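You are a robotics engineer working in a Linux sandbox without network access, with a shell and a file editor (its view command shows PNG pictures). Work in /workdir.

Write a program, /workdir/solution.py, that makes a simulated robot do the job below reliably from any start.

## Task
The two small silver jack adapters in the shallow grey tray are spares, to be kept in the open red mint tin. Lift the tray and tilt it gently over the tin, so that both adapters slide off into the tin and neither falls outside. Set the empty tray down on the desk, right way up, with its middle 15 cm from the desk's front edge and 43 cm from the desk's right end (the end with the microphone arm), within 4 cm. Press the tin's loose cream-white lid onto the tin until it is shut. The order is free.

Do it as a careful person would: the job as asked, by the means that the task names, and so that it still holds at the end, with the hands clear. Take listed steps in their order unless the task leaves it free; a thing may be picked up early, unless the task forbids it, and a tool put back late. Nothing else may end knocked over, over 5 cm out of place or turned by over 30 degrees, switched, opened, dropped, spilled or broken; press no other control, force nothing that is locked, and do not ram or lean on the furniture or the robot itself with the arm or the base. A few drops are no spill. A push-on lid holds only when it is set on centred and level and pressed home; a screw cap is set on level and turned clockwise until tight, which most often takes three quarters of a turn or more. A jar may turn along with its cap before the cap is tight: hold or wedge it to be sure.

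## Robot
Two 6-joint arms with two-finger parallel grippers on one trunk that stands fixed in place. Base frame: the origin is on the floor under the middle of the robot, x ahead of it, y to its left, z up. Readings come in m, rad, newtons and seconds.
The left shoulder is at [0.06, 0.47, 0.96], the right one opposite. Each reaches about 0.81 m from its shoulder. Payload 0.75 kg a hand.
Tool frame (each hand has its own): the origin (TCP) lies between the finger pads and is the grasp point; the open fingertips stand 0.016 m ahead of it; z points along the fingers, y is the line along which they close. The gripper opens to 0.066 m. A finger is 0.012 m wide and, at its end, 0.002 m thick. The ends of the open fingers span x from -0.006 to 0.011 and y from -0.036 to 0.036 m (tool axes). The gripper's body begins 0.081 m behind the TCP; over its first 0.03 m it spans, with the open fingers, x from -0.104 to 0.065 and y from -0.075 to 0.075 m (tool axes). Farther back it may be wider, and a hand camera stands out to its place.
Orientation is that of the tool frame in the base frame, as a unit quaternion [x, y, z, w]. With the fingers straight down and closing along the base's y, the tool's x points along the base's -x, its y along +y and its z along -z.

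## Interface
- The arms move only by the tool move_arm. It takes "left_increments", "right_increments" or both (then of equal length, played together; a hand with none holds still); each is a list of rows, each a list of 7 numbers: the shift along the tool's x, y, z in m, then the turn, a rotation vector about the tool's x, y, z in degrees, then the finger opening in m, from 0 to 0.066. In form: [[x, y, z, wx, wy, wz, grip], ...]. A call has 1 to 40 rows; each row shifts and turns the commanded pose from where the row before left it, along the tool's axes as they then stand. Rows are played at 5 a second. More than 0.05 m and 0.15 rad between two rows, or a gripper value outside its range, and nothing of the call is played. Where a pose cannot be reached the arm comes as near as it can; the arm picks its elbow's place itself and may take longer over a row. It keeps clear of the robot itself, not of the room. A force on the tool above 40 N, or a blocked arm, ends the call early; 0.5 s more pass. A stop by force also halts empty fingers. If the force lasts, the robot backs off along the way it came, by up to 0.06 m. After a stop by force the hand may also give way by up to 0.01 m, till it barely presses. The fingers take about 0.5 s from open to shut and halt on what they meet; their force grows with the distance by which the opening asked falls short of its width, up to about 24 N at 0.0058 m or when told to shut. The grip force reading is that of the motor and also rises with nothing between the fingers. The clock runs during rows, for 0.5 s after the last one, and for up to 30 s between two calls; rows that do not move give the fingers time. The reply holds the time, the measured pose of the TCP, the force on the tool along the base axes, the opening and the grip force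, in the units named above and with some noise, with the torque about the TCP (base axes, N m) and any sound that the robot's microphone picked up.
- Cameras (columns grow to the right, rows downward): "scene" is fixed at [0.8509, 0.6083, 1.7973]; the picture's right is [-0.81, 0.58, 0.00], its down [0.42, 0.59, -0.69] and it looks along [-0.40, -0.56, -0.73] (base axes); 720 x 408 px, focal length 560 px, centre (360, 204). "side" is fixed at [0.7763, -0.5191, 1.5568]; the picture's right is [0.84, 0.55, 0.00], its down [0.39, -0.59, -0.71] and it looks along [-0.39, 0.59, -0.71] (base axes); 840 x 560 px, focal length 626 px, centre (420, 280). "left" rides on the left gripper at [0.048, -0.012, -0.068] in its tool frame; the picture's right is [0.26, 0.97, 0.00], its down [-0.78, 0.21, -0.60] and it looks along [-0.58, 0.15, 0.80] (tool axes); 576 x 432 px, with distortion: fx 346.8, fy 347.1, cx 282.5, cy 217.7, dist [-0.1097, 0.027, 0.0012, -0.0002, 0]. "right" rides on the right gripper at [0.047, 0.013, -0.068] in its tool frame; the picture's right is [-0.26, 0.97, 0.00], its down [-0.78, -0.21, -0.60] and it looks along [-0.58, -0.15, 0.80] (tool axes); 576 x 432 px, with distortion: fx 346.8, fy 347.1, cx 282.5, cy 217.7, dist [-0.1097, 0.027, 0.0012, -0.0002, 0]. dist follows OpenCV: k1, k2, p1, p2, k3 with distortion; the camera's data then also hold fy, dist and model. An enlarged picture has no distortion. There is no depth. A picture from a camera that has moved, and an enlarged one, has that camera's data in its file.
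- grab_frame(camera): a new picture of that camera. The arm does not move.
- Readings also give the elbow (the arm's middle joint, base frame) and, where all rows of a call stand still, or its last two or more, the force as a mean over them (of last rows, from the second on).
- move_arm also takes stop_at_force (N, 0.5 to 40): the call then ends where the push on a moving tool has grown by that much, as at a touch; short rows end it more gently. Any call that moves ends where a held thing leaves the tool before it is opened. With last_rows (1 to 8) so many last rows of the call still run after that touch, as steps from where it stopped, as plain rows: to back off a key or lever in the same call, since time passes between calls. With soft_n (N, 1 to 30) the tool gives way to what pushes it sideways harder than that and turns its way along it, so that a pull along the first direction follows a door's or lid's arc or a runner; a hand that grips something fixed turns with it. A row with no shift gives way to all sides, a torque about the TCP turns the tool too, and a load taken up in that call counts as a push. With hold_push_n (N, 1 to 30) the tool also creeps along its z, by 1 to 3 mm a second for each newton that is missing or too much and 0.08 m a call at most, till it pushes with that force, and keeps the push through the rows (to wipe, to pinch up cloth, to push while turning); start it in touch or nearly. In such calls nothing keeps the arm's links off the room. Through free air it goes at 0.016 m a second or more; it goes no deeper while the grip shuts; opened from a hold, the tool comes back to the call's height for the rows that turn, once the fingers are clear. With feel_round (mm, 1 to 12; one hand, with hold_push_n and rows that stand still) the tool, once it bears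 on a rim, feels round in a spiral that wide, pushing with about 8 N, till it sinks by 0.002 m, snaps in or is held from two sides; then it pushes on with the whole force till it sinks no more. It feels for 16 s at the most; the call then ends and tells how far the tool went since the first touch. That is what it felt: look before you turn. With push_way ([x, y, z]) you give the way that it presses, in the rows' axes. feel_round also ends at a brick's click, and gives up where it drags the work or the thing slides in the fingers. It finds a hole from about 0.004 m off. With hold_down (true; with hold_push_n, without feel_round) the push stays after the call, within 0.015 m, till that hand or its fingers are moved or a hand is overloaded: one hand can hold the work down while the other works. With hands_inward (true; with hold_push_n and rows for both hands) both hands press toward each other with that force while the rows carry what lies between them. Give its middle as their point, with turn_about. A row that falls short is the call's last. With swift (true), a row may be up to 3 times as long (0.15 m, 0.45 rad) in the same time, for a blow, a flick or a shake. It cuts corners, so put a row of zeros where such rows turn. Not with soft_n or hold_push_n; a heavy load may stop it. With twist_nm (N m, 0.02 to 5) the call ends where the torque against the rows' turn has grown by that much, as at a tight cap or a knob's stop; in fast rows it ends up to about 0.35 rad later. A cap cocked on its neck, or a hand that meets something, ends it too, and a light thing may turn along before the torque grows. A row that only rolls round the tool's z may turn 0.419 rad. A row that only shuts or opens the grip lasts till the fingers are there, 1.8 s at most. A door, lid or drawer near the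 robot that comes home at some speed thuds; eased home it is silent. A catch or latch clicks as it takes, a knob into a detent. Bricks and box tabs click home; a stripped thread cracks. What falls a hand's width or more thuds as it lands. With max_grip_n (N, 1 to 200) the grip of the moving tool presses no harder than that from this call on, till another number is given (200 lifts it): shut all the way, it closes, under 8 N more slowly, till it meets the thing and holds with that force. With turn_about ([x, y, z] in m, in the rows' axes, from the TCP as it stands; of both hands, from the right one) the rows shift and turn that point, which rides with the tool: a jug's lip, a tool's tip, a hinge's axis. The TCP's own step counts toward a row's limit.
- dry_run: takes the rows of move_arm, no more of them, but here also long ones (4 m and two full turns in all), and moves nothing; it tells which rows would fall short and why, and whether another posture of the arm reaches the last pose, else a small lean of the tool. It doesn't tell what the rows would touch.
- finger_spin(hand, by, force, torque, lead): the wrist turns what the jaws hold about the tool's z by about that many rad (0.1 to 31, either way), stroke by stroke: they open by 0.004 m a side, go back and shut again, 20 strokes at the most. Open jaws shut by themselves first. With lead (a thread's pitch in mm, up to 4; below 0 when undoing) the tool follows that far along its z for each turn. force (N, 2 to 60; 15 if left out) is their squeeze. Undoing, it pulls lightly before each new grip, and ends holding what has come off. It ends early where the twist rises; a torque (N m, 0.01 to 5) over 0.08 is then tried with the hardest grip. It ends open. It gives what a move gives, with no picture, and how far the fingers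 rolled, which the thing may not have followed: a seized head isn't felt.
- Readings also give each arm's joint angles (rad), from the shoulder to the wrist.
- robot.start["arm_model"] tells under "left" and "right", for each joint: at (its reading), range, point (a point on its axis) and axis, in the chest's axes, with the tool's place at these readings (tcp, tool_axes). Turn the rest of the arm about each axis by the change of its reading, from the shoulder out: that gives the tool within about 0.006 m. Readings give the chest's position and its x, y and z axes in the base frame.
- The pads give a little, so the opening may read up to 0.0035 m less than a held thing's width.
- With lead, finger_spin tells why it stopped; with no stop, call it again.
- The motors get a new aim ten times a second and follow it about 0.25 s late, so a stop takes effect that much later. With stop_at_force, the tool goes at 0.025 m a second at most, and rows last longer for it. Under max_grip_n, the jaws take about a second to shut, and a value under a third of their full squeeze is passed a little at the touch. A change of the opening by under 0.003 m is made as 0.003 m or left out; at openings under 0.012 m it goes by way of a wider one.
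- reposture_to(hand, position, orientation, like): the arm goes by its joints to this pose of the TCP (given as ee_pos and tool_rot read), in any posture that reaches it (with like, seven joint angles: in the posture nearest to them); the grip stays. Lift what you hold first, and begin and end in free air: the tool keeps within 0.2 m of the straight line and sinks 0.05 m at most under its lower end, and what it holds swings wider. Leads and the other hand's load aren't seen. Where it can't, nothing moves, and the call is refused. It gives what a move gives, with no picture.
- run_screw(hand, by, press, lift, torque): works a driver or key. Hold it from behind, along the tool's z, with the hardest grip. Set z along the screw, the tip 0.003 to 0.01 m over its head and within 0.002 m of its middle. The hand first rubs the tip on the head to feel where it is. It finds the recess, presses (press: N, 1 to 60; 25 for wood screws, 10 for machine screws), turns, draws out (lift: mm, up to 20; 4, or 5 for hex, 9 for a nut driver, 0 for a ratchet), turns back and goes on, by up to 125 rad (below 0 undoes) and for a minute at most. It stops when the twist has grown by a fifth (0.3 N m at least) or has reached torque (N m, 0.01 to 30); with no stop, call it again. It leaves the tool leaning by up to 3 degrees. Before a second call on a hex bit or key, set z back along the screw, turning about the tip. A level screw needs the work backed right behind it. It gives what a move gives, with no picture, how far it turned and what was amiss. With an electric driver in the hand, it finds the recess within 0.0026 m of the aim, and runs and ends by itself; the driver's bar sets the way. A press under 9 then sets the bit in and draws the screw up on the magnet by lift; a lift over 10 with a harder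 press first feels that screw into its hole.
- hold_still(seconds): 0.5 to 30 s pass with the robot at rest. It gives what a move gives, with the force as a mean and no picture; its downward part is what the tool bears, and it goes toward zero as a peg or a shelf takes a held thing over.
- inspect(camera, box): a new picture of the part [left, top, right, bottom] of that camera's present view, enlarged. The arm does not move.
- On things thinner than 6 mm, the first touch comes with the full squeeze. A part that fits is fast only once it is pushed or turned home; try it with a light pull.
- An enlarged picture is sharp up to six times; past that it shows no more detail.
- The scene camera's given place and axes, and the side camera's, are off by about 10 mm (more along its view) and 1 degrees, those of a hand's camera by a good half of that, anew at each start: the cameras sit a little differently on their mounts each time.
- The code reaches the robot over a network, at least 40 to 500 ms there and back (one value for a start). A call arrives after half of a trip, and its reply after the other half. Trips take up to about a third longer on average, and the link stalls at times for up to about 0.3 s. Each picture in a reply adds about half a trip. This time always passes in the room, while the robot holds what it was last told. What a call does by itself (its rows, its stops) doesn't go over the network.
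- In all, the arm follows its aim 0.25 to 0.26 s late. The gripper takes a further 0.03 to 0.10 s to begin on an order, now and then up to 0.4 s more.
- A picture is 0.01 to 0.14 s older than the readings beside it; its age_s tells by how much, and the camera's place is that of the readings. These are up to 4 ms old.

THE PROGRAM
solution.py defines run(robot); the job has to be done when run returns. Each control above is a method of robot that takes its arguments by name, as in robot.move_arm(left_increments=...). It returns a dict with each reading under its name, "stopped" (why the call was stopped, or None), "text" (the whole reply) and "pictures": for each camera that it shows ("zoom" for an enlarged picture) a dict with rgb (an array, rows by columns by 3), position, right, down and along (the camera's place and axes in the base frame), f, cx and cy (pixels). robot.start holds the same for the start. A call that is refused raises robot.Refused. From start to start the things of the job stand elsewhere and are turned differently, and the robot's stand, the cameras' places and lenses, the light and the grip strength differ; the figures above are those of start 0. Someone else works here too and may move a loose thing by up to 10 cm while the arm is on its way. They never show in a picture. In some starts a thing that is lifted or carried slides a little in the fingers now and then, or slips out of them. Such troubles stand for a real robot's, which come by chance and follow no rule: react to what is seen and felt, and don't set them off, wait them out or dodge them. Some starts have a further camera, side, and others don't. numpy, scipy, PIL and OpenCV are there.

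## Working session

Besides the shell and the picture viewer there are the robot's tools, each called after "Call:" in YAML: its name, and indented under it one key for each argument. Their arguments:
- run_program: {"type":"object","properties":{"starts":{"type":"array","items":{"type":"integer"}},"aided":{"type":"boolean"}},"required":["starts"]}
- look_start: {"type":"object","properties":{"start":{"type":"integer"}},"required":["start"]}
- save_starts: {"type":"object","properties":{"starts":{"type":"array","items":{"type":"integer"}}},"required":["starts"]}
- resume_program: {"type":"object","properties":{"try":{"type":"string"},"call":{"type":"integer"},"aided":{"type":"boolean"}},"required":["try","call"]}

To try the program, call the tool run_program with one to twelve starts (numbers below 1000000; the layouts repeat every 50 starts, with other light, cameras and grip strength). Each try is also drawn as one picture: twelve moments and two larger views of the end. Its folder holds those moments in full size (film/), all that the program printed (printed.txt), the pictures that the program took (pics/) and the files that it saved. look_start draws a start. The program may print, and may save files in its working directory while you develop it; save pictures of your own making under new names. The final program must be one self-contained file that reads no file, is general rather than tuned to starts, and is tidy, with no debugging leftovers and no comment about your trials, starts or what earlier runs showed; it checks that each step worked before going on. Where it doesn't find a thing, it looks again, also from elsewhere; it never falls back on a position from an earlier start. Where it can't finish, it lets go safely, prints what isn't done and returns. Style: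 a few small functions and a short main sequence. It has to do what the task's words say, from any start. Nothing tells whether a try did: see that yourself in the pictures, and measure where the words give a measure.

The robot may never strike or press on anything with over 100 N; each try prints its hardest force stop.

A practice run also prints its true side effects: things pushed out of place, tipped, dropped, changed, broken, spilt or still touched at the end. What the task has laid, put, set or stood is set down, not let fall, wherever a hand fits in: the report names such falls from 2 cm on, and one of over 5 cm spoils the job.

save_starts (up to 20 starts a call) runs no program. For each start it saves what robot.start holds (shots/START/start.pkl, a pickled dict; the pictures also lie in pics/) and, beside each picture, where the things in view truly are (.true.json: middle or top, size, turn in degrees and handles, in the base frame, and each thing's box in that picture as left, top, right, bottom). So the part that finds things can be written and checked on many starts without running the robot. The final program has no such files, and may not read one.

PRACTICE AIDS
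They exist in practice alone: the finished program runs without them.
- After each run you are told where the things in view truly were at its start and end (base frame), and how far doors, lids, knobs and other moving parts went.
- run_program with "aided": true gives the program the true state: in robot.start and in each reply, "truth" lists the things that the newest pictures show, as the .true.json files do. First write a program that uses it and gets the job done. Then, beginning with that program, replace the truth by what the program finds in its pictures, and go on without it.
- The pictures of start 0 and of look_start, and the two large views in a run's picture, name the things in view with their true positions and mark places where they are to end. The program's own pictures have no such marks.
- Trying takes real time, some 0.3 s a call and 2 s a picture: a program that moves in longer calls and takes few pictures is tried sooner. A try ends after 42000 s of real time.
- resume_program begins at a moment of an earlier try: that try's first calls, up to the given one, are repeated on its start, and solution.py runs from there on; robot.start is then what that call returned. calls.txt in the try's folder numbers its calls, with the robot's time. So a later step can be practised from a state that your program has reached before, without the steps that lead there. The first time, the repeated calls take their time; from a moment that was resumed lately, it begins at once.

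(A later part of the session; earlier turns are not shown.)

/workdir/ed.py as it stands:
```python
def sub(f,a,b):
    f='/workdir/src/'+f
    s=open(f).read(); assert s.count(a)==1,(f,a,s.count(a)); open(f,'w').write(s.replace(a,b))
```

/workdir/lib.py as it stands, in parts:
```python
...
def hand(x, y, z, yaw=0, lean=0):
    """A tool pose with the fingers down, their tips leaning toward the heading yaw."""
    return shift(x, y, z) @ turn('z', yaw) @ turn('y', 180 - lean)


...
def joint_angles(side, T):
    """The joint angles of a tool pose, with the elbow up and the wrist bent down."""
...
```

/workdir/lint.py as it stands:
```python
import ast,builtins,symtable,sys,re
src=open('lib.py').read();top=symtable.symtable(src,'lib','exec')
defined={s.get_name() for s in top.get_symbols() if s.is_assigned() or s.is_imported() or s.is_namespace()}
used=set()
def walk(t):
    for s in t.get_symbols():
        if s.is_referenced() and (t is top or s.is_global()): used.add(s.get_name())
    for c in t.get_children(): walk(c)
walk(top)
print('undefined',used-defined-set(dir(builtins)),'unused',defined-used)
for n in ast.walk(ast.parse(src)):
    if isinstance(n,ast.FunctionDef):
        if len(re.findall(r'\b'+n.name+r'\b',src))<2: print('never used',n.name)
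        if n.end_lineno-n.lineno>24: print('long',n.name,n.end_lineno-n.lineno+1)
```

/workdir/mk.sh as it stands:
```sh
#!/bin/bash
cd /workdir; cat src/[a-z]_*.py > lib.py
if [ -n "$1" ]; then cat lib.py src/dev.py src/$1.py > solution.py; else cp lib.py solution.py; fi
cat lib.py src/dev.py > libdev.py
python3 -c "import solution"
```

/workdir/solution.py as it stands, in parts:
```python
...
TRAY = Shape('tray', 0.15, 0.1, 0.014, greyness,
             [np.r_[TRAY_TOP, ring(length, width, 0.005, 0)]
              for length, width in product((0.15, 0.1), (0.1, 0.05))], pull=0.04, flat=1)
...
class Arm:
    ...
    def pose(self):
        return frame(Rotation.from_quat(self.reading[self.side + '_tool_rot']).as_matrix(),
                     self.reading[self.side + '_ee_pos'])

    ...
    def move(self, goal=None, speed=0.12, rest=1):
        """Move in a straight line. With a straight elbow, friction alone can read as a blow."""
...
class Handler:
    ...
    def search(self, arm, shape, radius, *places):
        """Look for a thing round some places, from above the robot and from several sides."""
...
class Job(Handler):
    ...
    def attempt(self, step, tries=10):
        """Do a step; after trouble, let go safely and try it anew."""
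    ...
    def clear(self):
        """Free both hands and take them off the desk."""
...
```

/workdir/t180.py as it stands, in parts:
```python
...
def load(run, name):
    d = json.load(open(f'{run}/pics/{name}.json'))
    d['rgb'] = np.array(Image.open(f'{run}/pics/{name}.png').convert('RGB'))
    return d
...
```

```bash
cd /workdir; python3 - <<'E'
import pickle,glob,json,numpy as np
from lib import *
np.set_printoptions(precision=3,suppress=True,linewidth=200)
for s in [449, 499, 549, 599, 649, 699, 749, 799, 849, 899, 949, 999, 420, 470, 520, 570, 620, 670, 720, 770]:
    r=pickle.load(open(f'shots/{s}/start.pkl','rb'))
    print(s,r['right_ee_pos'],r['right_tool_rot'],r['left_ee_pos'])
r=pickle.load(open(f'shots/399/start.pkl','rb')); print([j['range'] for j in r['arm_model']['right']['joints']] if 'joints' in r['arm_model']['right'] else r['arm_model']['right'].keys())
for x in (.3,.2,.18,.16):
  for lean in (0,10,20):
    print(x,lean,joint_angles('right',hand(x,-.47,1.16,0,lean)),joint_angles('right',hand(x,-.08,1.16,0,lean)))
E
grep -l "blocked" runs/*/printed.txt | while read f; do echo "$f $(grep -c blocked $f) $(tail -1 $f | cut -c1-50)"; done; grep -n "def hand" -A8 solution.py
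```

```text
449 [0.2756, -0.0887, 1.1262] [-0.001, 1.0, -0.004, -0.003] [0.2924, 0.2004, 1.127]
499 [0.2781, -0.0818, 1.1264] [-0.002, 1.0, -0.004, -0.003] [0.3073, 0.1771, 1.1264]
549 [0.2865, -0.0498, 1.1259] [0.0, 1.0, -0.005, -0.003] [0.3046, 0.1819, 1.1266]
599 [0.2861, -0.0479, 1.1259] [-0.001, 1.0, -0.004, -0.003] [0.2857, 0.2098, 1.1269]
649 [0.3005, -0.4702, 1.1584] [-0.002, 1.0, -0.001, -0.003] [0.2857, 0.2097, 1.1269]
699 [0.2742, -0.0929, 1.1261] [-0.001, 1.0, -0.004, -0.004] [0.2566, 0.1353, 1.1265]
749 [0.2779, -0.0818, 1.1259] [-0.002, 1.0, -0.004, -0.003] [0.2849, 0.2111, 1.1269]
799 [0.2862, -0.0458, 1.1254] [-0.001, 1.0, -0.004, -0.003] [0.3126, 0.1671, 1.1264]
849 [0.2863, -0.047, 1.126] [-0.001, 1.0, -0.004, -0.003] [0.3105, 0.1713, 1.127]
899 [0.2828, -0.0638, 1.126] [-0.002, 1.0, -0.004, -0.004] [0.2823, 0.2142, 1.1272]
949 [0.2808, -0.072, 1.1262] [-0.002, 1.0, -0.005, -0.004] [0.3128, 0.1672, 1.1264]
999 [0.2809, -0.0717, 1.1262] [-0.002, 1.0, -0.004, -0.004] [0.2832, 0.213, 1.1272]
420 [0.2668, -0.1144, 1.1256] [0.0, 1.0, -0.006, -0.003] [0.3038, 0.1829, 1.1262]
470 [0.2741, -0.0941, 1.1255] [0.003, 1.0, -0.005, -0.005] [0.2582, 0.1323, 1.1261]
520 [0.2726, -0.0995, 1.1253] [0.0, 1.0, -0.007, -0.004] [0.2588, 0.1314, 1.126]
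570 [0.2792, -0.0799, 1.1251] [-0.001, 1.0, -0.006, -0.003] [0.2594, 0.1303, 1.1259]
620 [0.2627, -0.1225, 1.1258] [0.0, 1.0, -0.005, -0.003] [0.259, 0.1315, 1.1265]
670 [0.2625, -0.1241, 1.1259] [0.0, 1.0, -0.005, -0.003] [0.2594, 0.1303, 1.1542]
720 [0.2622, -0.1233, 1.1262] [0.0, 1.0, -0.004, -0.003] [0.2709, 0.1039, 1.1255]
770 [0.2707, -0.1047, 1.1254] [0.002, 1.0, -0.007, -0.004] [0.3083, 0.1749, 1.1259]
dict_keys(['at', 'range', 'point', 'axis', 'slides', 'tcp', 'tool_axes'])
0.3 0 [  0.    -19.467  90.544   0.    108.923   0.   ] [ 58.392  37.626  11.236  -0.    131.137  58.392]
0.3 10 [  0.    -25.859  96.184   0.     99.675   0.   ] [ 62.241  25.106  34.764  -9.771 115.112  57.698]
0.3 20 [  0.    -32.374 102.364   0.     90.01    0.   ] [ 66.251  18.632  47.226 -18.91  104.99   59.846]
0.2 0 [  0.    -36.997 102.47    0.    114.526   0.   ] [ 70.253  16.87   47.407  -0.    115.723  70.253]
0.2 10 [  0.    -43.11  105.891   0.    107.219   0.   ] [ 74.894  13.669  52.849 -10.313 110.543  71.019]
0.2 20 [  0.    -49.511 109.99    0.     99.52    0.   ] [ 79.598  10.923  58.657 -20.449 105.663  73.197]
0.18 0 [  0.    -40.384 104.095   0.    116.289   0.   ] [ 72.897  15.111  50.074  -0.    114.816  72.897]
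0.18 10 [  0.    -46.424 107.086   0.    109.338   0.   ] [ 77.667  12.459  54.61  -10.432 110.459  73.801]
0.18 20 [  0.    -52.772 110.77    0.    102.002   0.   ] [ 82.464  10.185  59.693 -20.69  106.329  75.925]
0.16 0 [  0.    -43.721 105.471   0.    118.249   0.   ] [ 75.619  13.668  52.215  -0.    114.117  75.619]
0.16 10 [  0.    -49.672 108.032   0.    111.641   0.   ] [ 80.499  11.518  55.962 -10.538 110.531  76.623]
0.16 20 [  0.    -55.949 111.297   0.    104.652   0.   ] [ 85.368   9.689  60.384 -20.898 107.116  78.661]
runs/035_start38/printed.txt 1 The job is done.
runs/095_start399/printed.txt 10 Not done: pouring the adapters into the tin, setti
87:def hand(x, y, z, yaw=0, lean=0):
88-    """A tool pose with the fingers down, their tips leaning toward the heading yaw."""
89-    return shift(x, y, z) @ turn('z', yaw) @ turn('y', 180 - lean)
90-
91-
92-def pinch(x, y, z, yaw, lean):
93-    """Like hand, for the point between the pads' ends."""
94-    return hand(x, y, z, yaw, lean) @ shift(z=-0.012)
95-
```

```bash
cd /workdir; cp -r src src_v18 2>/dev/null; cat > e1.py <<'E'
from ed import sub
sub('e_job', '''        for side, xs in (('right', (0.19, 0.23, 0.15)), ('left', (0.29, 0.25, 0.33))):
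''', '''        right = self.arms['right']
        right.move(hand(0.18, *right.pose[1:3, 3], lean=10), rest=0)  # back from the microphone
        for side, xs in (('right', (0.19, 0.23, 0.15)), ('left', (0.29, 0.25, 0.33))):
''')
sub('e_job', "self.search(self.arms['right'], TRAY, 0.25,", "self.search(right, TRAY, 0.25,")
sub('e_job', '''    def attempt(self, step, tries=10):
        """Do a step; after trouble, let go safely and try it anew."""
        for _ in range(tries):
''', '''    def attempt(self, step, tries=10):
        """Do a step; after trouble, let go safely and try it anew, unless the way stays blocked."""
        blocks = 0
        for _ in range(tries):
''')
sub('e_job', '''                print(f'Trouble: {trouble}.')
                self.clear()
''', '''                print(f'Trouble: {trouble}.')
                self.clear()
                blocks += 'blocked' in str(trouble)
            if blocks > 1:
                break
''')
E
cat ed.py; python3 e1.py && ./mk.sh && python3 lint.py; diff final_v18.py solution.py; awk 'length>100' solution.py; sed -n '/^def between/,/^def /p' solution.py
```

```text
def sub(f,a,b):
    f='/workdir/src/'+f
    s=open(f).read(); assert s.count(a)==1,(f,a,s.count(a)); open(f,'w').write(s.replace(a,b))
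def between(A, B, stride):
    """Poses from A (left out) to B, at most a stride apart; a radian counts as 0.22 m."""
    way, swing = (B - A)[:3, 3], rotation_vector(inv(A) @ B)
    count = int(max(norm(way), 0.22 * norm(swing)) / stride) + 1
    return [shift(*way * t) @ A @ twist(np.r_[0, 0, 0, swing * t])
            for t in np.arange(1, count + 1) / count]


# ---------------------------------------------------------------- the things' colours and shapes

def redness(r, g, b):Traceback (most recent call last):
  File "/workdir/e1.py", line 2, in <module>
    sub('e_job', '''        for side, xs in (('right', (0.19, 0.23, 0.15)), ('left', (0.29, 0.25, 0.33))):
    ~~~^^^^^^^^^^^^^^^^^^^^^^^^^^^^^^^^^^^^^^^^^^^^^^^^^^^^^^^^^^^^^^^^^^^^^^^^^^^^^^^^^^^^^^^^^^^^^^^^^^^
    ''', '''        right = self.arms['right']
    ^^^^^^^^^^^^^^^^^^^^^^^^^^^^^^^^^^^^^^^^^^
            right.move(hand(0.18, *right.pose[1:3, 3], lean=10), rest=0)  # back from the microphone
            ^^^^^^^^^^^^^^^^^^^^^^^^^^^^^^^^^^^^^^^^^^^^^^^^^^^^^^^^^^^^^^^^^^^^^^^^^^^^^^^^^^^^^^^^
            for side, xs in (('right', (0.19, 0.23, 0.15)), ('left', (0.29, 0.25, 0.33))):
            ^^^^^^^^^^^^^^^^^^^^^^^^^^^^^^^^^^^^^^^^^^^^^^^^^^^^^^^^^^^^^^^^^^^^^^^^^^^^^^
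    ''')
    ^^^^
  File "/workdir/ed.py", line 3, in sub
    s=open(f).read(); assert s.count(a)==1,(f,a,s.count(a)); open(f,'w').write(s.replace(a,b))
      ~~~~^^^
FileNotFoundError: [Errno 2] No such file or directory: '/workdir/src/e_job'
```

```bash
cd /workdir; sed -i "s/sub('e_job'/sub('e_job.py'/" e1.py; python3 e1.py && ./mk.sh && python3 lint.py; diff final_v18.py solution.py; awk 'length>100' solution.py
```

```text
undefined set() unused {'run'}
long fit 27
long tilt_tray 27
1043a1044,1045
>         right = self.arms['right']
>         right.move(hand(0.18, *right.pose[1:3, 3], lean=10), rest=0)  # back from the microphone
1046c1048
<         self.search(self.arms['right'], TRAY, 0.25, shift(0.45, -0.13, DESK) @ TRAY_TURN)
---
>         self.search(right, TRAY, 0.25, shift(0.45, -0.13, DESK) @ TRAY_TURN)
1350c1352,1353
<         """Do a step; after trouble, let go safely and try it anew."""
---
>         """Do a step; after trouble, let go safely and try it anew, unless the way stays blocked."""
>         blocks = 0
1357a1361,1363
>                 blocks += 'blocked' in str(trouble)
>             if blocks > 1:
>                 break
```

Call:
run_program:
  starts: [399,649,799,670,366,390]

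```text
start 399: the program ran to its end; ended at 576 s after 355 calls; force stops 0; side effects: none; picture: runs/098_start399/film.png
truly, at the start (base frame, m): badge blank tray middle [0.4, -0.08, 0.807], turned -90.0 degrees; mint tin middle [0.486, 0.18, 0.835], turned -89.0 degrees; jack adapter middle [0.4, -0.096, 0.809], turned -90.0 degrees; jack adapter middle [0.409, -0.071, 0.809], turned -90.0 degrees; studio desk top [0.42, 0.09, 0.8], turned -90.0 degrees; microphone arm middle [0.295, -0.529, 0.965], turned to -20.0 degrees (shut -20.0, open 80.0); microphone boom middle [0.422, -0.236, 1.223], turned to 45.0 degrees (shut -5.0, open 45.0); mint tin lid middle [0.4, 0.2, 0.806], turned -90.0 degrees; vocal microphone lead middle [0.448, -0.558, 0.824]; headphones middle [0.421, 0.445, 0.842], turned -70.0 degrees; preamp test tone button middle [0.642, -0.454, 0.905], slid to -0.0 (shut 0.0, open 0.002); vocal microphone lead plug middle [0.631, -0.575, 0.903], turned -90.0 degrees; preamp low cut dial middle [0.636, -0.399, 0.903], turned to 0.0 degrees (shut 0.0, open 100.0); preamp gain knob middle [0.635, -0.334, 0.905], turned to 0.0 degrees (shut 0.0, open 270.0)
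truly, at the end (base frame, m): badge blank tray middle [0.368, -0.197, 0.807], turned -111.0 degrees; mint tin middle [0.493, 0.186, 0.835], turned -89.0 degrees; jack adapter middle [0.503, 0.191, 0.808], turned 93.0 degrees; jack adapter middle [0.477, 0.189, 0.808], turned 92.0 degrees; studio desk top [0.42, 0.09, 0.8], turned -90.0 degrees; microphone arm middle [0.295, -0.529, 0.965], turned to -20.0 degrees (shut -20.0, open 80.0); headphones middle [0.421, 0.445, 0.842], turned -70.0 degrees; mint tin lid middle [0.493, 0.186, 0.876], turned -89.0 degrees; microphone boom middle [0.422, -0.236, 1.223], turned to 45.0 degrees (shut -5.0, open 45.0); computer mouse middle [0.34, -0.38, 0.679], turned -98.0 degrees; space bar middle [0.267, 0.21, 0.678], slid to -0.0 (shut 0.0, open 0.002); right alt key middle [0.267, 0.134, 0.678], slid to -0.0 (shut 0.0, open 0.002); computer keyboard middle [0.309, 0.17, 0.667], turned -90.0 degrees; right control key middle [0.267, 0.104, 0.678], slid to -0.0 (shut 0.0, open 0.002); vocal microphone lead middle [0.448, -0.558, 0.824]; right arrow key middle [0.267, 0.009, 0.678], slid to -0.0 (shut 0.0, open 0.002)
truly, parts that move: microphone arm turns from -20 (shut) to 80 (open) degrees: -20 at the start, -20 to -20 on the way, -20 at the end; microphone boom turns from -5 (shut) to 45 (open) degrees: 45 at the start, 45 to 45 on the way, 45 at the end; preamp test tone button slides from 0 (shut) to 2 (open) mm: -0 at the start, -0 to -0 on the way, -0 at the end; preamp low cut dial turns from 0 (shut) to 100 (open) degrees: 0 at the start, 0 to 0 on the way, 0 at the end; preamp gain knob turns from 0 (shut) to 270 (open) degrees: 0 at the start, 0 to 0 on the way, 0 at the end; up arrow key slides from 0 (shut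) to 2 (open) mm: -0 at the start, -0 to -0 on the way, -0 at the end; down arrow key slides from 0 (shut) to 2 (open) mm: -0 at the start, -0 to -0 on the way, -0 at the end; chorus pedal footswitch slides from 0 (shut) to 4 (open) mm: -0 at the start, -0 to -0 on the way, -0 at the end
Trouble: the tin is not seen where it should be.
The job is done.

start 649: the program ran to its end; ended at 521 s after 409 calls; force stops 0; side effects: none; picture: runs/098_start649/film.png
truly, at the start (base frame, m): badge blank tray middle [0.4, -0.08, 0.807], turned -90.0 degrees; mint tin middle [0.486, 0.18, 0.835], turned -89.0 degrees; jack adapter middle [0.4, -0.096, 0.809], turned -90.0 degrees; jack adapter middle [0.409, -0.071, 0.809], turned -90.0 degrees; studio desk top [0.42, 0.09, 0.8], turned -90.0 degrees; microphone arm middle [0.295, -0.529, 0.965], turned to -20.0 degrees (shut -20.0, open 80.0); microphone boom middle [0.422, -0.236, 1.223], turned to 45.0 degrees (shut -5.0, open 45.0); mint tin lid middle [0.4, 0.2, 0.806], turned -90.0 degrees; vocal microphone lead middle [0.448, -0.558, 0.824]; headphones middle [0.421, 0.445, 0.842], turned -70.0 degrees; vocal microphone lead plug middle [0.631, -0.575, 0.903], turned -90.0 degrees; preamp gain knob middle [0.635, -0.334, 0.905], turned to 0.0 degrees (shut 0.0, open 270.0)
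truly, at the end (base frame, m): badge blank tray middle [0.379, -0.192, 0.807], turned -111.0 degrees; mint tin middle [0.491, 0.185, 0.835], turned -90.0 degrees; jack adapter middle [0.476, 0.188, 0.808], turned 89.0 degrees; jack adapter middle [0.487, 0.183, 0.808], turned 93.0 degrees; studio desk top [0.42, 0.09, 0.8], turned -90.0 degrees; microphone arm middle [0.295, -0.529, 0.965], turned to -20.0 degrees (shut -20.0, open 80.0); headphones middle [0.421, 0.445, 0.842], turned -70.0 degrees; mint tin lid middle [0.491, 0.185, 0.876], turned -89.0 degrees; microphone boom middle [0.422, -0.236, 1.223], turned to 45.0 degrees (shut -5.0, open 45.0); space bar middle [0.267, 0.21, 0.678], slid to -0.0 (shut 0.0, open 0.002); right alt key middle [0.267, 0.134, 0.678], slid to -0.0 (shut 0.0, open 0.002); computer keyboard middle [0.309, 0.17, 0.667], turned -90.0 degrees; right control key middle [0.267, 0.104, 0.678], slid to -0.0 (shut 0.0, open 0.002); vocal microphone lead middle [0.448, -0.558, 0.824]; gate pedal footswitch middle [0.566, -0.092, 0.847], slid to -0.0 (shut 0.0, open 0.004); right arrow key middle [0.267, 0.009, 0.678], slid to -0.0 (shut 0.0, open 0.002)
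truly, parts that move: microphone arm turns from -20 (shut) to 80 (open) degrees: -20 at the start, -20 to -20 on the way, -20 at the end; microphone boom turns from -5 (shut) to 45 (open) degrees: 45 at the start, 45 to 45 on the way, 45 at the end; preamp gain knob turns from 0 (shut) to 270 (open) degrees: 0 at the start, 0 to 0 on the way, 0 at the end; chorus pedal footswitch slides from 0 (shut) to 4 (open) mm: -0 at the start, -0 to -0 on the way, -0 at the end; space bar slides from 0 (shut) to 2 (open) mm: -0 at the start, -0 to -0 on the way, -0 at the end; right alt key slides from 0 (shut) to 2 (open) mm: -0 at the start, -0 to -0 on the way, -0 at the end; function key slides from 0 (shut) to 2 (open) mm: -0 at the start, -0 to -0 on the way, -0 at the end; right control key slides from 0 (shut) to 2 (open) mm: -0 at the start, -0 to -0 on the way, -0 at the end
Trouble: the adapters are not both seen in the tin.
All steps are done, but the adapters could not both be made out in the tin.

start 799: the program ran to its end; ended at 419 s after 332 calls; force stops 0; side effects: none; picture: runs/098_start799/film.png
truly, at the start (base frame, m): badge blank tray middle [0.4, -0.08, 0.807], turned -90.0 degrees; mint tin middle [0.486, 0.18, 0.835], turned -89.0 degrees; jack adapter middle [0.4, -0.096, 0.809], turned -90.0 degrees; jack adapter middle [0.409, -0.071, 0.809], turned -90.0 degrees; studio desk top [0.42, 0.09, 0.8], turned -90.0 degrees; microphone boom middle [0.422, -0.236, 1.223], turned to 45.0 degrees (shut -5.0, open 45.0); mint tin lid middle [0.4, 0.2, 0.806], turned -90.0 degrees; headphones middle [0.421, 0.444, 0.842], turned -70.0 degrees; gate pedal footswitch middle [0.566, -0.092, 0.847], slid to -0.0 (shut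 0.0, open 0.004); chorus pedal footswitch middle [0.596, -0.017, 0.847], slid to -0.0 (shut 0.0, open 0.004); pick box lid middle [0.62, 0.065, 0.849], turned -78.0 degrees; preamp power switch middle [0.632, -0.19, 0.911], turned to 38.0 degrees (shut 0.0, open 38.0); gate pedal middle [0.6, -0.095, 0.82], turned -95.0 degrees; pick box middle [0.62, 0.065, 0.823], turned -78.0 degrees; gate pedal level knob middle [0.635, -0.083, 0.848], turned to 108.0 degrees (shut 0.0, open 270.0)
truly, at the end (base frame, m): badge blank tray middle [0.372, -0.189, 0.807], turned -109.0 degrees; mint tin middle [0.494, 0.18, 0.835], turned -90.0 degrees; jack adapter middle [0.497, 0.187, 0.808], turned 130.0 degrees; jack adapter middle [0.48, 0.166, 0.826], turned 69.0 degrees; studio desk top [0.42, 0.09, 0.8], turned -90.0 degrees; microphone arm middle [0.294, -0.529, 0.965], turned to -20.0 degrees (shut -20.0, open 80.0); headphones middle [0.421, 0.444, 0.842], turned -70.0 degrees; mint tin lid middle [0.493, 0.182, 0.876], turned -89.0 degrees; microphone boom middle [0.422, -0.236, 1.223], turned to 45.0 degrees (shut -5.0, open 45.0); space bar middle [0.267, 0.21, 0.678], slid to -0.0 (shut 0.0, open 0.002); right alt key middle [0.267, 0.134, 0.678], slid to -0.0 (shut 0.0, open 0.002); computer keyboard middle [0.309, 0.17, 0.667], turned -90.0 degrees; right control key middle [0.267, 0.104, 0.678], slid to -0.0 (shut 0.0, open 0.002); vocal microphone lead middle [0.448, -0.558, 0.824]; gate pedal footswitch middle [0.566, -0.092, 0.847], slid to -0.0 (shut 0.0, open 0.004); right arrow key middle [0.267, 0.009, 0.678], slid to -0.0 (shut 0.0, open 0.002)
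truly, parts that move: microphone boom turns from -5 (shut) to 45 (open) degrees: 45 at the start, 45 to 45 on the way, 45 at the end; gate pedal footswitch slides from 0 (shut) to 4 (open) mm: -0 at the start, -0 to -0 on the way, -0 at the end; chorus pedal footswitch slides from 0 (shut) to 4 (open) mm: -0 at the start, -0 to -0 on the way, -0 at the end; preamp power switch turns from 0 (shut) to 38 (open) degrees: 38 at the start, 38 to 38 on the way, 38 at the end; gate pedal level knob turns from 0 (shut) to 270 (open) degrees: 108 at the start, 108 to 108 on the way, 108 at the end; microphone arm turns from -20 (shut) to 80 (open) degrees: -20 at the start, -20 to -20 on the way, -20 at the end; space bar slides from 0 (shut) to 2 (open) mm: -0 at the start, -0 to -0 on the way, -0 at the end; right alt key slides from 0 (shut) to 2 (open) mm: -0 at the start, -0 to -0 on the way, -0 at the end
Trouble: the tin is not seen where it should be.
The job is done.

start 670: the program ran to its end; ended at 461 s after 331 calls; force stops 0; side effects: none; picture: runs/098_start670/film.png
truly, at the start (base frame, m): badge blank tray middle [0.4, -0.08, 0.807], turned -90.0 degrees; mint tin middle [0.358, 0.068, 0.835], turned -51.0 degrees; jack adapter middle [0.4, -0.096, 0.809], turned -90.0 degrees; jack adapter middle [0.409, -0.071, 0.809], turned -90.0 degrees; studio desk top [0.42, 0.09, 0.8], turned -90.0 degrees; microphone boom middle [0.422, -0.236, 1.223], turned to 45.0 degrees (shut -5.0, open 45.0); mint tin lid middle [0.4, 0.2, 0.806], turned -90.0 degrees; gate pedal footswitch middle [0.566, -0.092, 0.847], slid to -0.0 (shut 0.0, open 0.004); preamp power switch middle [0.632, -0.19, 0.911], turned to 38.0 degrees (shut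 0.0, open 38.0); microphone arm middle [0.294, -0.529, 0.965], turned to -20.0 degrees (shut -20.0, open 80.0)
truly, at the end (base frame, m): badge blank tray middle [0.377, -0.208, 0.807], turned -116.0 degrees; mint tin middle [0.355, 0.066, 0.835], turned -53.0 degrees; jack adapter middle [0.364, 0.077, 0.808], turned 128.0 degrees; jack adapter middle [0.348, 0.061, 0.808], turned 109.0 degrees; studio desk top [0.42, 0.09, 0.8], turned -90.0 degrees; headphones middle [0.421, 0.444, 0.842], turned -70.0 degrees; microphone arm middle [0.294, -0.529, 0.965], turned to -20.0 degrees (shut -20.0, open 80.0); mint tin lid middle [0.355, 0.066, 0.876], turned -51.0 degrees; microphone boom middle [0.422, -0.236, 1.223], turned to 45.0 degrees (shut -5.0, open 45.0); space bar middle [0.267, 0.21, 0.678], slid to -0.0 (shut 0.0, open 0.002); right alt key middle [0.267, 0.134, 0.678], slid to -0.0 (shut 0.0, open 0.002); computer keyboard middle [0.309, 0.17, 0.667], turned -90.0 degrees; right control key middle [0.267, 0.104, 0.678], slid to -0.0 (shut 0.0, open 0.002); vocal microphone lead middle [0.448, -0.558, 0.824]; right arrow key middle [0.267, 0.009, 0.678], slid to -0.0 (shut 0.0, open 0.002); gate pedal footswitch middle [0.566, -0.092, 0.847], slid to -0.0 (shut 0.0, open 0.004)
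truly, parts that move: microphone boom turns from -5 (shut) to 45 (open) degrees: 45 at the start, 45 to 45 on the way, 45 at the end; gate pedal footswitch slides from 0 (shut) to 4 (open) mm: -0 at the start, -0 to -0 on the way, -0 at the end; preamp power switch turns from 0 (shut) to 38 (open) degrees: 38 at the start, 38 to 38 on the way, 38 at the end; microphone arm turns from -20 (shut) to 80 (open) degrees: -20 at the start, -20 to -20 on the way, -20 at the end; chorus pedal footswitch slides from 0 (shut) to 4 (open) mm: -0 at the start, -0 to -0 on the way, -0 at the end; space bar slides from 0 (shut) to 2 (open) mm: -0 at the start, -0 to -0 on the way, -0 at the end; function key slides from 0 (shut) to 2 (open) mm: -0 at the start, -0 to -0 on the way, -0 at the end; right alt key slides from 0 (shut) to 2 (open) mm: -0 at the start, -0 to -0 on the way, -0 at the end
The job is done.

start 366: the program ran to its end; ended at 470 s after 355 calls; force stops 0; side effects: none; picture: runs/098_start366/film.png
truly, at the start (base frame, m): badge blank tray middle [0.4, -0.13, 0.807], turned -90.0 degrees; mint tin middle [0.359, 0.052, 0.835], turned 101.0 degrees; jack adapter middle [0.4, -0.146, 0.809], turned -90.0 degrees; jack adapter middle [0.409, -0.121, 0.809], turned -90.0 degrees; studio desk top [0.42, 0.04, 0.8], turned -90.0 degrees; microphone boom middle [0.423, -0.283, 1.211], turned to 42.3 degrees (shut -5.0, open 45.0); mint tin lid middle [0.4, 0.15, 0.806], turned -90.0 degrees; headphones middle [0.421, 0.395, 0.842], turned -70.0 degrees; gate pedal footswitch middle [0.566, -0.142, 0.847], slid to -0.0 (shut 0.0, open 0.004)
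truly, at the end (base frame, m): badge blank tray middle [0.378, -0.257, 0.807], turned -121.0 degrees; mint tin middle [0.351, 0.061, 0.835], turned 95.0 degrees; jack adapter middle [0.334, 0.064, 0.812], turned 95.0 degrees; jack adapter middle [0.347, 0.061, 0.808], turned 71.0 degrees; studio desk top [0.42, 0.04, 0.8], turned -90.0 degrees; headphones middle [0.421, 0.395, 0.842], turned -70.0 degrees; mint tin lid middle [0.351, 0.061, 0.876], turned -81.0 degrees; microphone arm middle [0.295, -0.579, 0.965], turned to -20.0 degrees (shut -20.0, open 80.0); microphone boom middle [0.423, -0.283, 1.211], turned to 42.3 degrees (shut -5.0, open 45.0); left alt key middle [0.267, 0.257, 0.678], slid to -0.0 (shut 0.0, open 0.002); function key middle [0.267, 0.232, 0.678], slid to -0.0 (shut 0.0, open 0.002); space bar middle [0.267, 0.16, 0.678], slid to -0.0 (shut 0.0, open 0.002); right arrow key middle [0.267, -0.041, 0.678], slid to -0.0 (shut 0.0, open 0.002); down arrow key middle [0.267, -0.022, 0.678], slid to -0.0 (shut 0.0, open 0.002); gate pedal footswitch middle [0.566, -0.142, 0.847], slid to -0.0 (shut 0.0, open 0.004); computer keyboard middle [0.309, 0.12, 0.667], turned -90.0 degrees
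truly, parts that move: microphone boom turns from -5 (shut) to 45 (open) degrees: 42.3 at the start, 42.3 to 42.3 on the way, 42.3 at the end; gate pedal footswitch slides from 0 (shut) to 4 (open) mm: -0 at the start, -0 to -0 on the way, -0 at the end; microphone arm turns from -20 (shut) to 80 (open) degrees: -20 at the start, -20 to -20 on the way, -20 at the end; monitor controller mono switch turns from 0 (shut) to 38 (open) degrees: -0 at the start, -0 to -0 on the way, -0 at the end; function key slides from 0 (shut) to 2 (open) mm: -0 at the start, -0 to -0 on the way, -0 at the end; space bar slides from 0 (shut) to 2 (open) mm: -0 at the start, -0 to -0 on the way, -0 at the end; left alt key slides from 0 (shut) to 2 (open) mm: -0 at the start, -0 to -0 on the way, -0 at the end; left control key slides from 0 (shut) to 2 (open) mm: -0 at the start, -0 to -0 on the way, -0 at the end
The job is done.

start 390: the program ran to its end; ended at 405 s after 332 calls; force stops 0; side effects: none; picture: runs/098_start390/film.png
truly, at the start (base frame, m): badge blank tray middle [0.5, -0.18, 0.807], turned -90.0 degrees; mint tin middle [0.408, -0.095, 0.835], turned 86.0 degrees; jack adapter middle [0.5, -0.196, 0.809], turned -90.0 degrees; jack adapter middle [0.509, -0.171, 0.809], turned -90.0 degrees; studio desk top [0.52, -0.01, 0.8], turned -90.0 degrees; microphone boom middle [0.522, -0.336, 1.223], turned to 45.0 degrees (shut -5.0, open 45.0); headphones middle [0.521, 0.345, 0.842], turned -70.0 degrees; headphone lead middle [0.495, 0.523, 0.808]; microphone arm middle [0.395, -0.629, 0.965], turned to -20.0 degrees (shut -20.0, open 80.0); monitor controller source dial middle [0.735, 0.47, 0.867], turned to 0.0 degrees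 (shut 0.0, open 150.0); monitor controller mute switch middle [0.732, 0.4, 0.868], turned to -0.0 degrees (shut 0.0, open 38.0); monitor controller volume knob middle [0.733, 0.56, 0.862], turned to 108.0 degrees (shut 0.0, open 270.0); monitor controller mono switch middle [0.732, 0.355, 0.868], turned to -0.0 degrees (shut 0.0, open 38.0)
truly, at the end (base frame, m): badge blank tray middle [0.477, -0.309, 0.807], turned -118.0 degrees; mint tin middle [0.427, -0.103, 0.835], turned 86.0 degrees; jack adapter middle [0.412, -0.102, 0.808], turned 87.0 degrees; jack adapter middle [0.438, -0.101, 0.808], turned 92.0 degrees; studio desk top [0.52, -0.01, 0.8], turned -90.0 degrees; mint tin lid middle [0.427, -0.103, 0.876], turned -95.0 degrees; headphones middle [0.521, 0.345, 0.842], turned -70.0 degrees; right arrow key middle [0.367, -0.091, 0.678], slid to -0.0 (shut 0.0, open 0.002); down arrow key middle [0.367, -0.072, 0.678], slid to -0.0 (shut 0.0, open 0.002); up arrow key middle [0.387, -0.072, 0.678], slid to -0.0 (shut 0.0, open 0.002); microphone arm middle [0.395, -0.629, 0.965], turned to -20.0 degrees (shut -20.0, open 80.0); left arrow key middle [0.367, -0.052, 0.678], slid to -0.0 (shut 0.0, open 0.002); microphone boom middle [0.522, -0.336, 1.223], turned to 45.0 degrees (shut -5.0, open 45.0); headphone lead middle [0.495, 0.523, 0.808]; space bar middle [0.367, 0.11, 0.678], slid to -0.0 (shut 0.0, open 0.002); n key middle [0.391, 0.112, 0.678], slid to -0.0 (shut 0.0, open 0.002)
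truly, parts that move: microphone boom turns from -5 (shut) to 45 (open) degrees: 45 at the start, 45 to 45 on the way, 45 at the end; microphone arm turns from -20 (shut) to 80 (open) degrees: -20 at the start, -20 to -20 on the way, -20 at the end; monitor controller source dial turns from 0 (shut) to 150 (open) degrees: 0 at the start, 0 to 0 on the way, 0 at the end; monitor controller mute switch turns from 0 (shut) to 38 (open) degrees: -0 at the start, -0 to -0 on the way, -0 at the end; monitor controller volume knob turns from 0 (shut) to 270 (open) degrees: 108 at the start, 108 to 108 on the way, 108 at the end; monitor controller mono switch turns from 0 (shut) to 38 (open) degrees: -0 at the start, -0 to -0 on the way, -0 at the end; space bar slides from 0 (shut) to 2 (open) mm: -0 at the start, -0 to -0 on the way, -0 at the end; comma key slides from 0 (shut) to 2 (open) mm: -0 at the start, -0 to -0 on the way, -0 at the end
The job is done.
```

```bash
cd /workdir && cp solution.py final_v19.py && python3 lint.py; wc -l solution.py; ls; ls tries 2>/dev/null | tail -5
```

```text
undefined set() unused {'run'}
long fit 27
long tilt_tray 27
1393 solution.py
above.pkl
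above2.pkl
brief.sh
cal.pkl
cals.pkl
cands.pkl
core.py
desks.pkl
desks2.pkl
dev.py
e1.py
ed.py
edge.pkl
exp1.py
exp2.py
exp3.py
exp4.py
exp5.py
feats.pkl
final_v16.py
final_v17.py
final_v18.py
final_v19.py
kin.py
kin0.py
lay.py
lib.py
libdev.py
lint.py
marks.pkl
marks2.pkl
mk.sh
moves.txt
new
pick.py
pics
pours.py
poursim.py
runs
scan.py
setlid.pkl
sheet.py
shots
show.py
showlog.py
solution.py
src
src_v1
src_v10
src_v11
src_v12
src_v13
src_v14
src_v15
src_v16
src_v17
src_v17b
src_v18
src_v2
src_v3
src_v4
src_v5
src_v6
src_v7
src_v8
src_v9
start0
t1.py
t10.py
t100.py
t101.py
t102.py
t103.py
t104.py
t105.py
t106.py
t107.py
t108.py
t109.py
t11.py
t110.py
t111.py
t112.py
t113.py
t114.py
t115.py
t116.py
t117.py
t118.py
t119.py
t12.py
t120.py
t121.py
t122.py
t123.py
t124.py
t125.py
t126.pkl
t126.py
t127.py
t128.py
t129.py
t13.py
t130.py
t131.py
t14.py
t140.py
t141.py
t142.py
t143.py
t144.py
t145.py
t146.py
t147.py
t148.py
t15.py
t150.py
t151.py
t152.py
t153.py
t154.py
t16.py
t160.py
t161.py
t162.py
t163.py
t164.py
t165.py
t166.py
t167.py
t168.py
t169.py
t17.py
t170.py
t171.py
t172.py
t173.py
t174.py
t18.py
t180.py
t181.py
t182.py
t183.py
t184.py
t185.py
t186.py
t187.py
t188.py
t189.py
t19.py
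t190.py
t191.py
t192.py
t193.py
t194.py
t195.py
t196.py
t197.py
t198.py
t199.py
t2.py
t20.py
t200.py
t201.py
t21.py
t22.py
t23.py
t24.py
t25.py
t26.py
t27.py
t28.py
t29.py
t3.py
t30.py
t31.py
t32.py
t33.py
t34.py
t35.py
t36.py
t37.py
t38.py
t38b.py
t39.py
t4.py
t40.py
t41.py
t42.py
t43.py
t44.py
t45.py
t46.py
t47.py
t48.py
t49.py
t5.py
t50.py
t51.py
t52.py
t53.py
t54.py
t55.py
t56.py
t57.py
t58.py
t59.py
t6.py
t60.py
t61.py
t62.py
t63.py
t64.py
t65.py
t66.py
t67.py
t68.py
t69.py
t7.py
t70.py
t72.py
t73.py
t74.py
t75.py
t76.py
t77.py
t78.py
t79.py
t8.py
t80.py
t81.py
t82.py
t83.py
t84.py
t85.py
t86.py
t87.py
t88.py
t89.py
t9.py
t90.py
t91.py
t92.py
t93.py
t94.py
t95.py
t96.py
t97.py
t98.py
t99.py
tab.py
tiltad.pkl
tiltc.pkl
tiltc2.pkl
tilted.pkl
trace.txt
v
views.pkl
vis.py
wide.py
```

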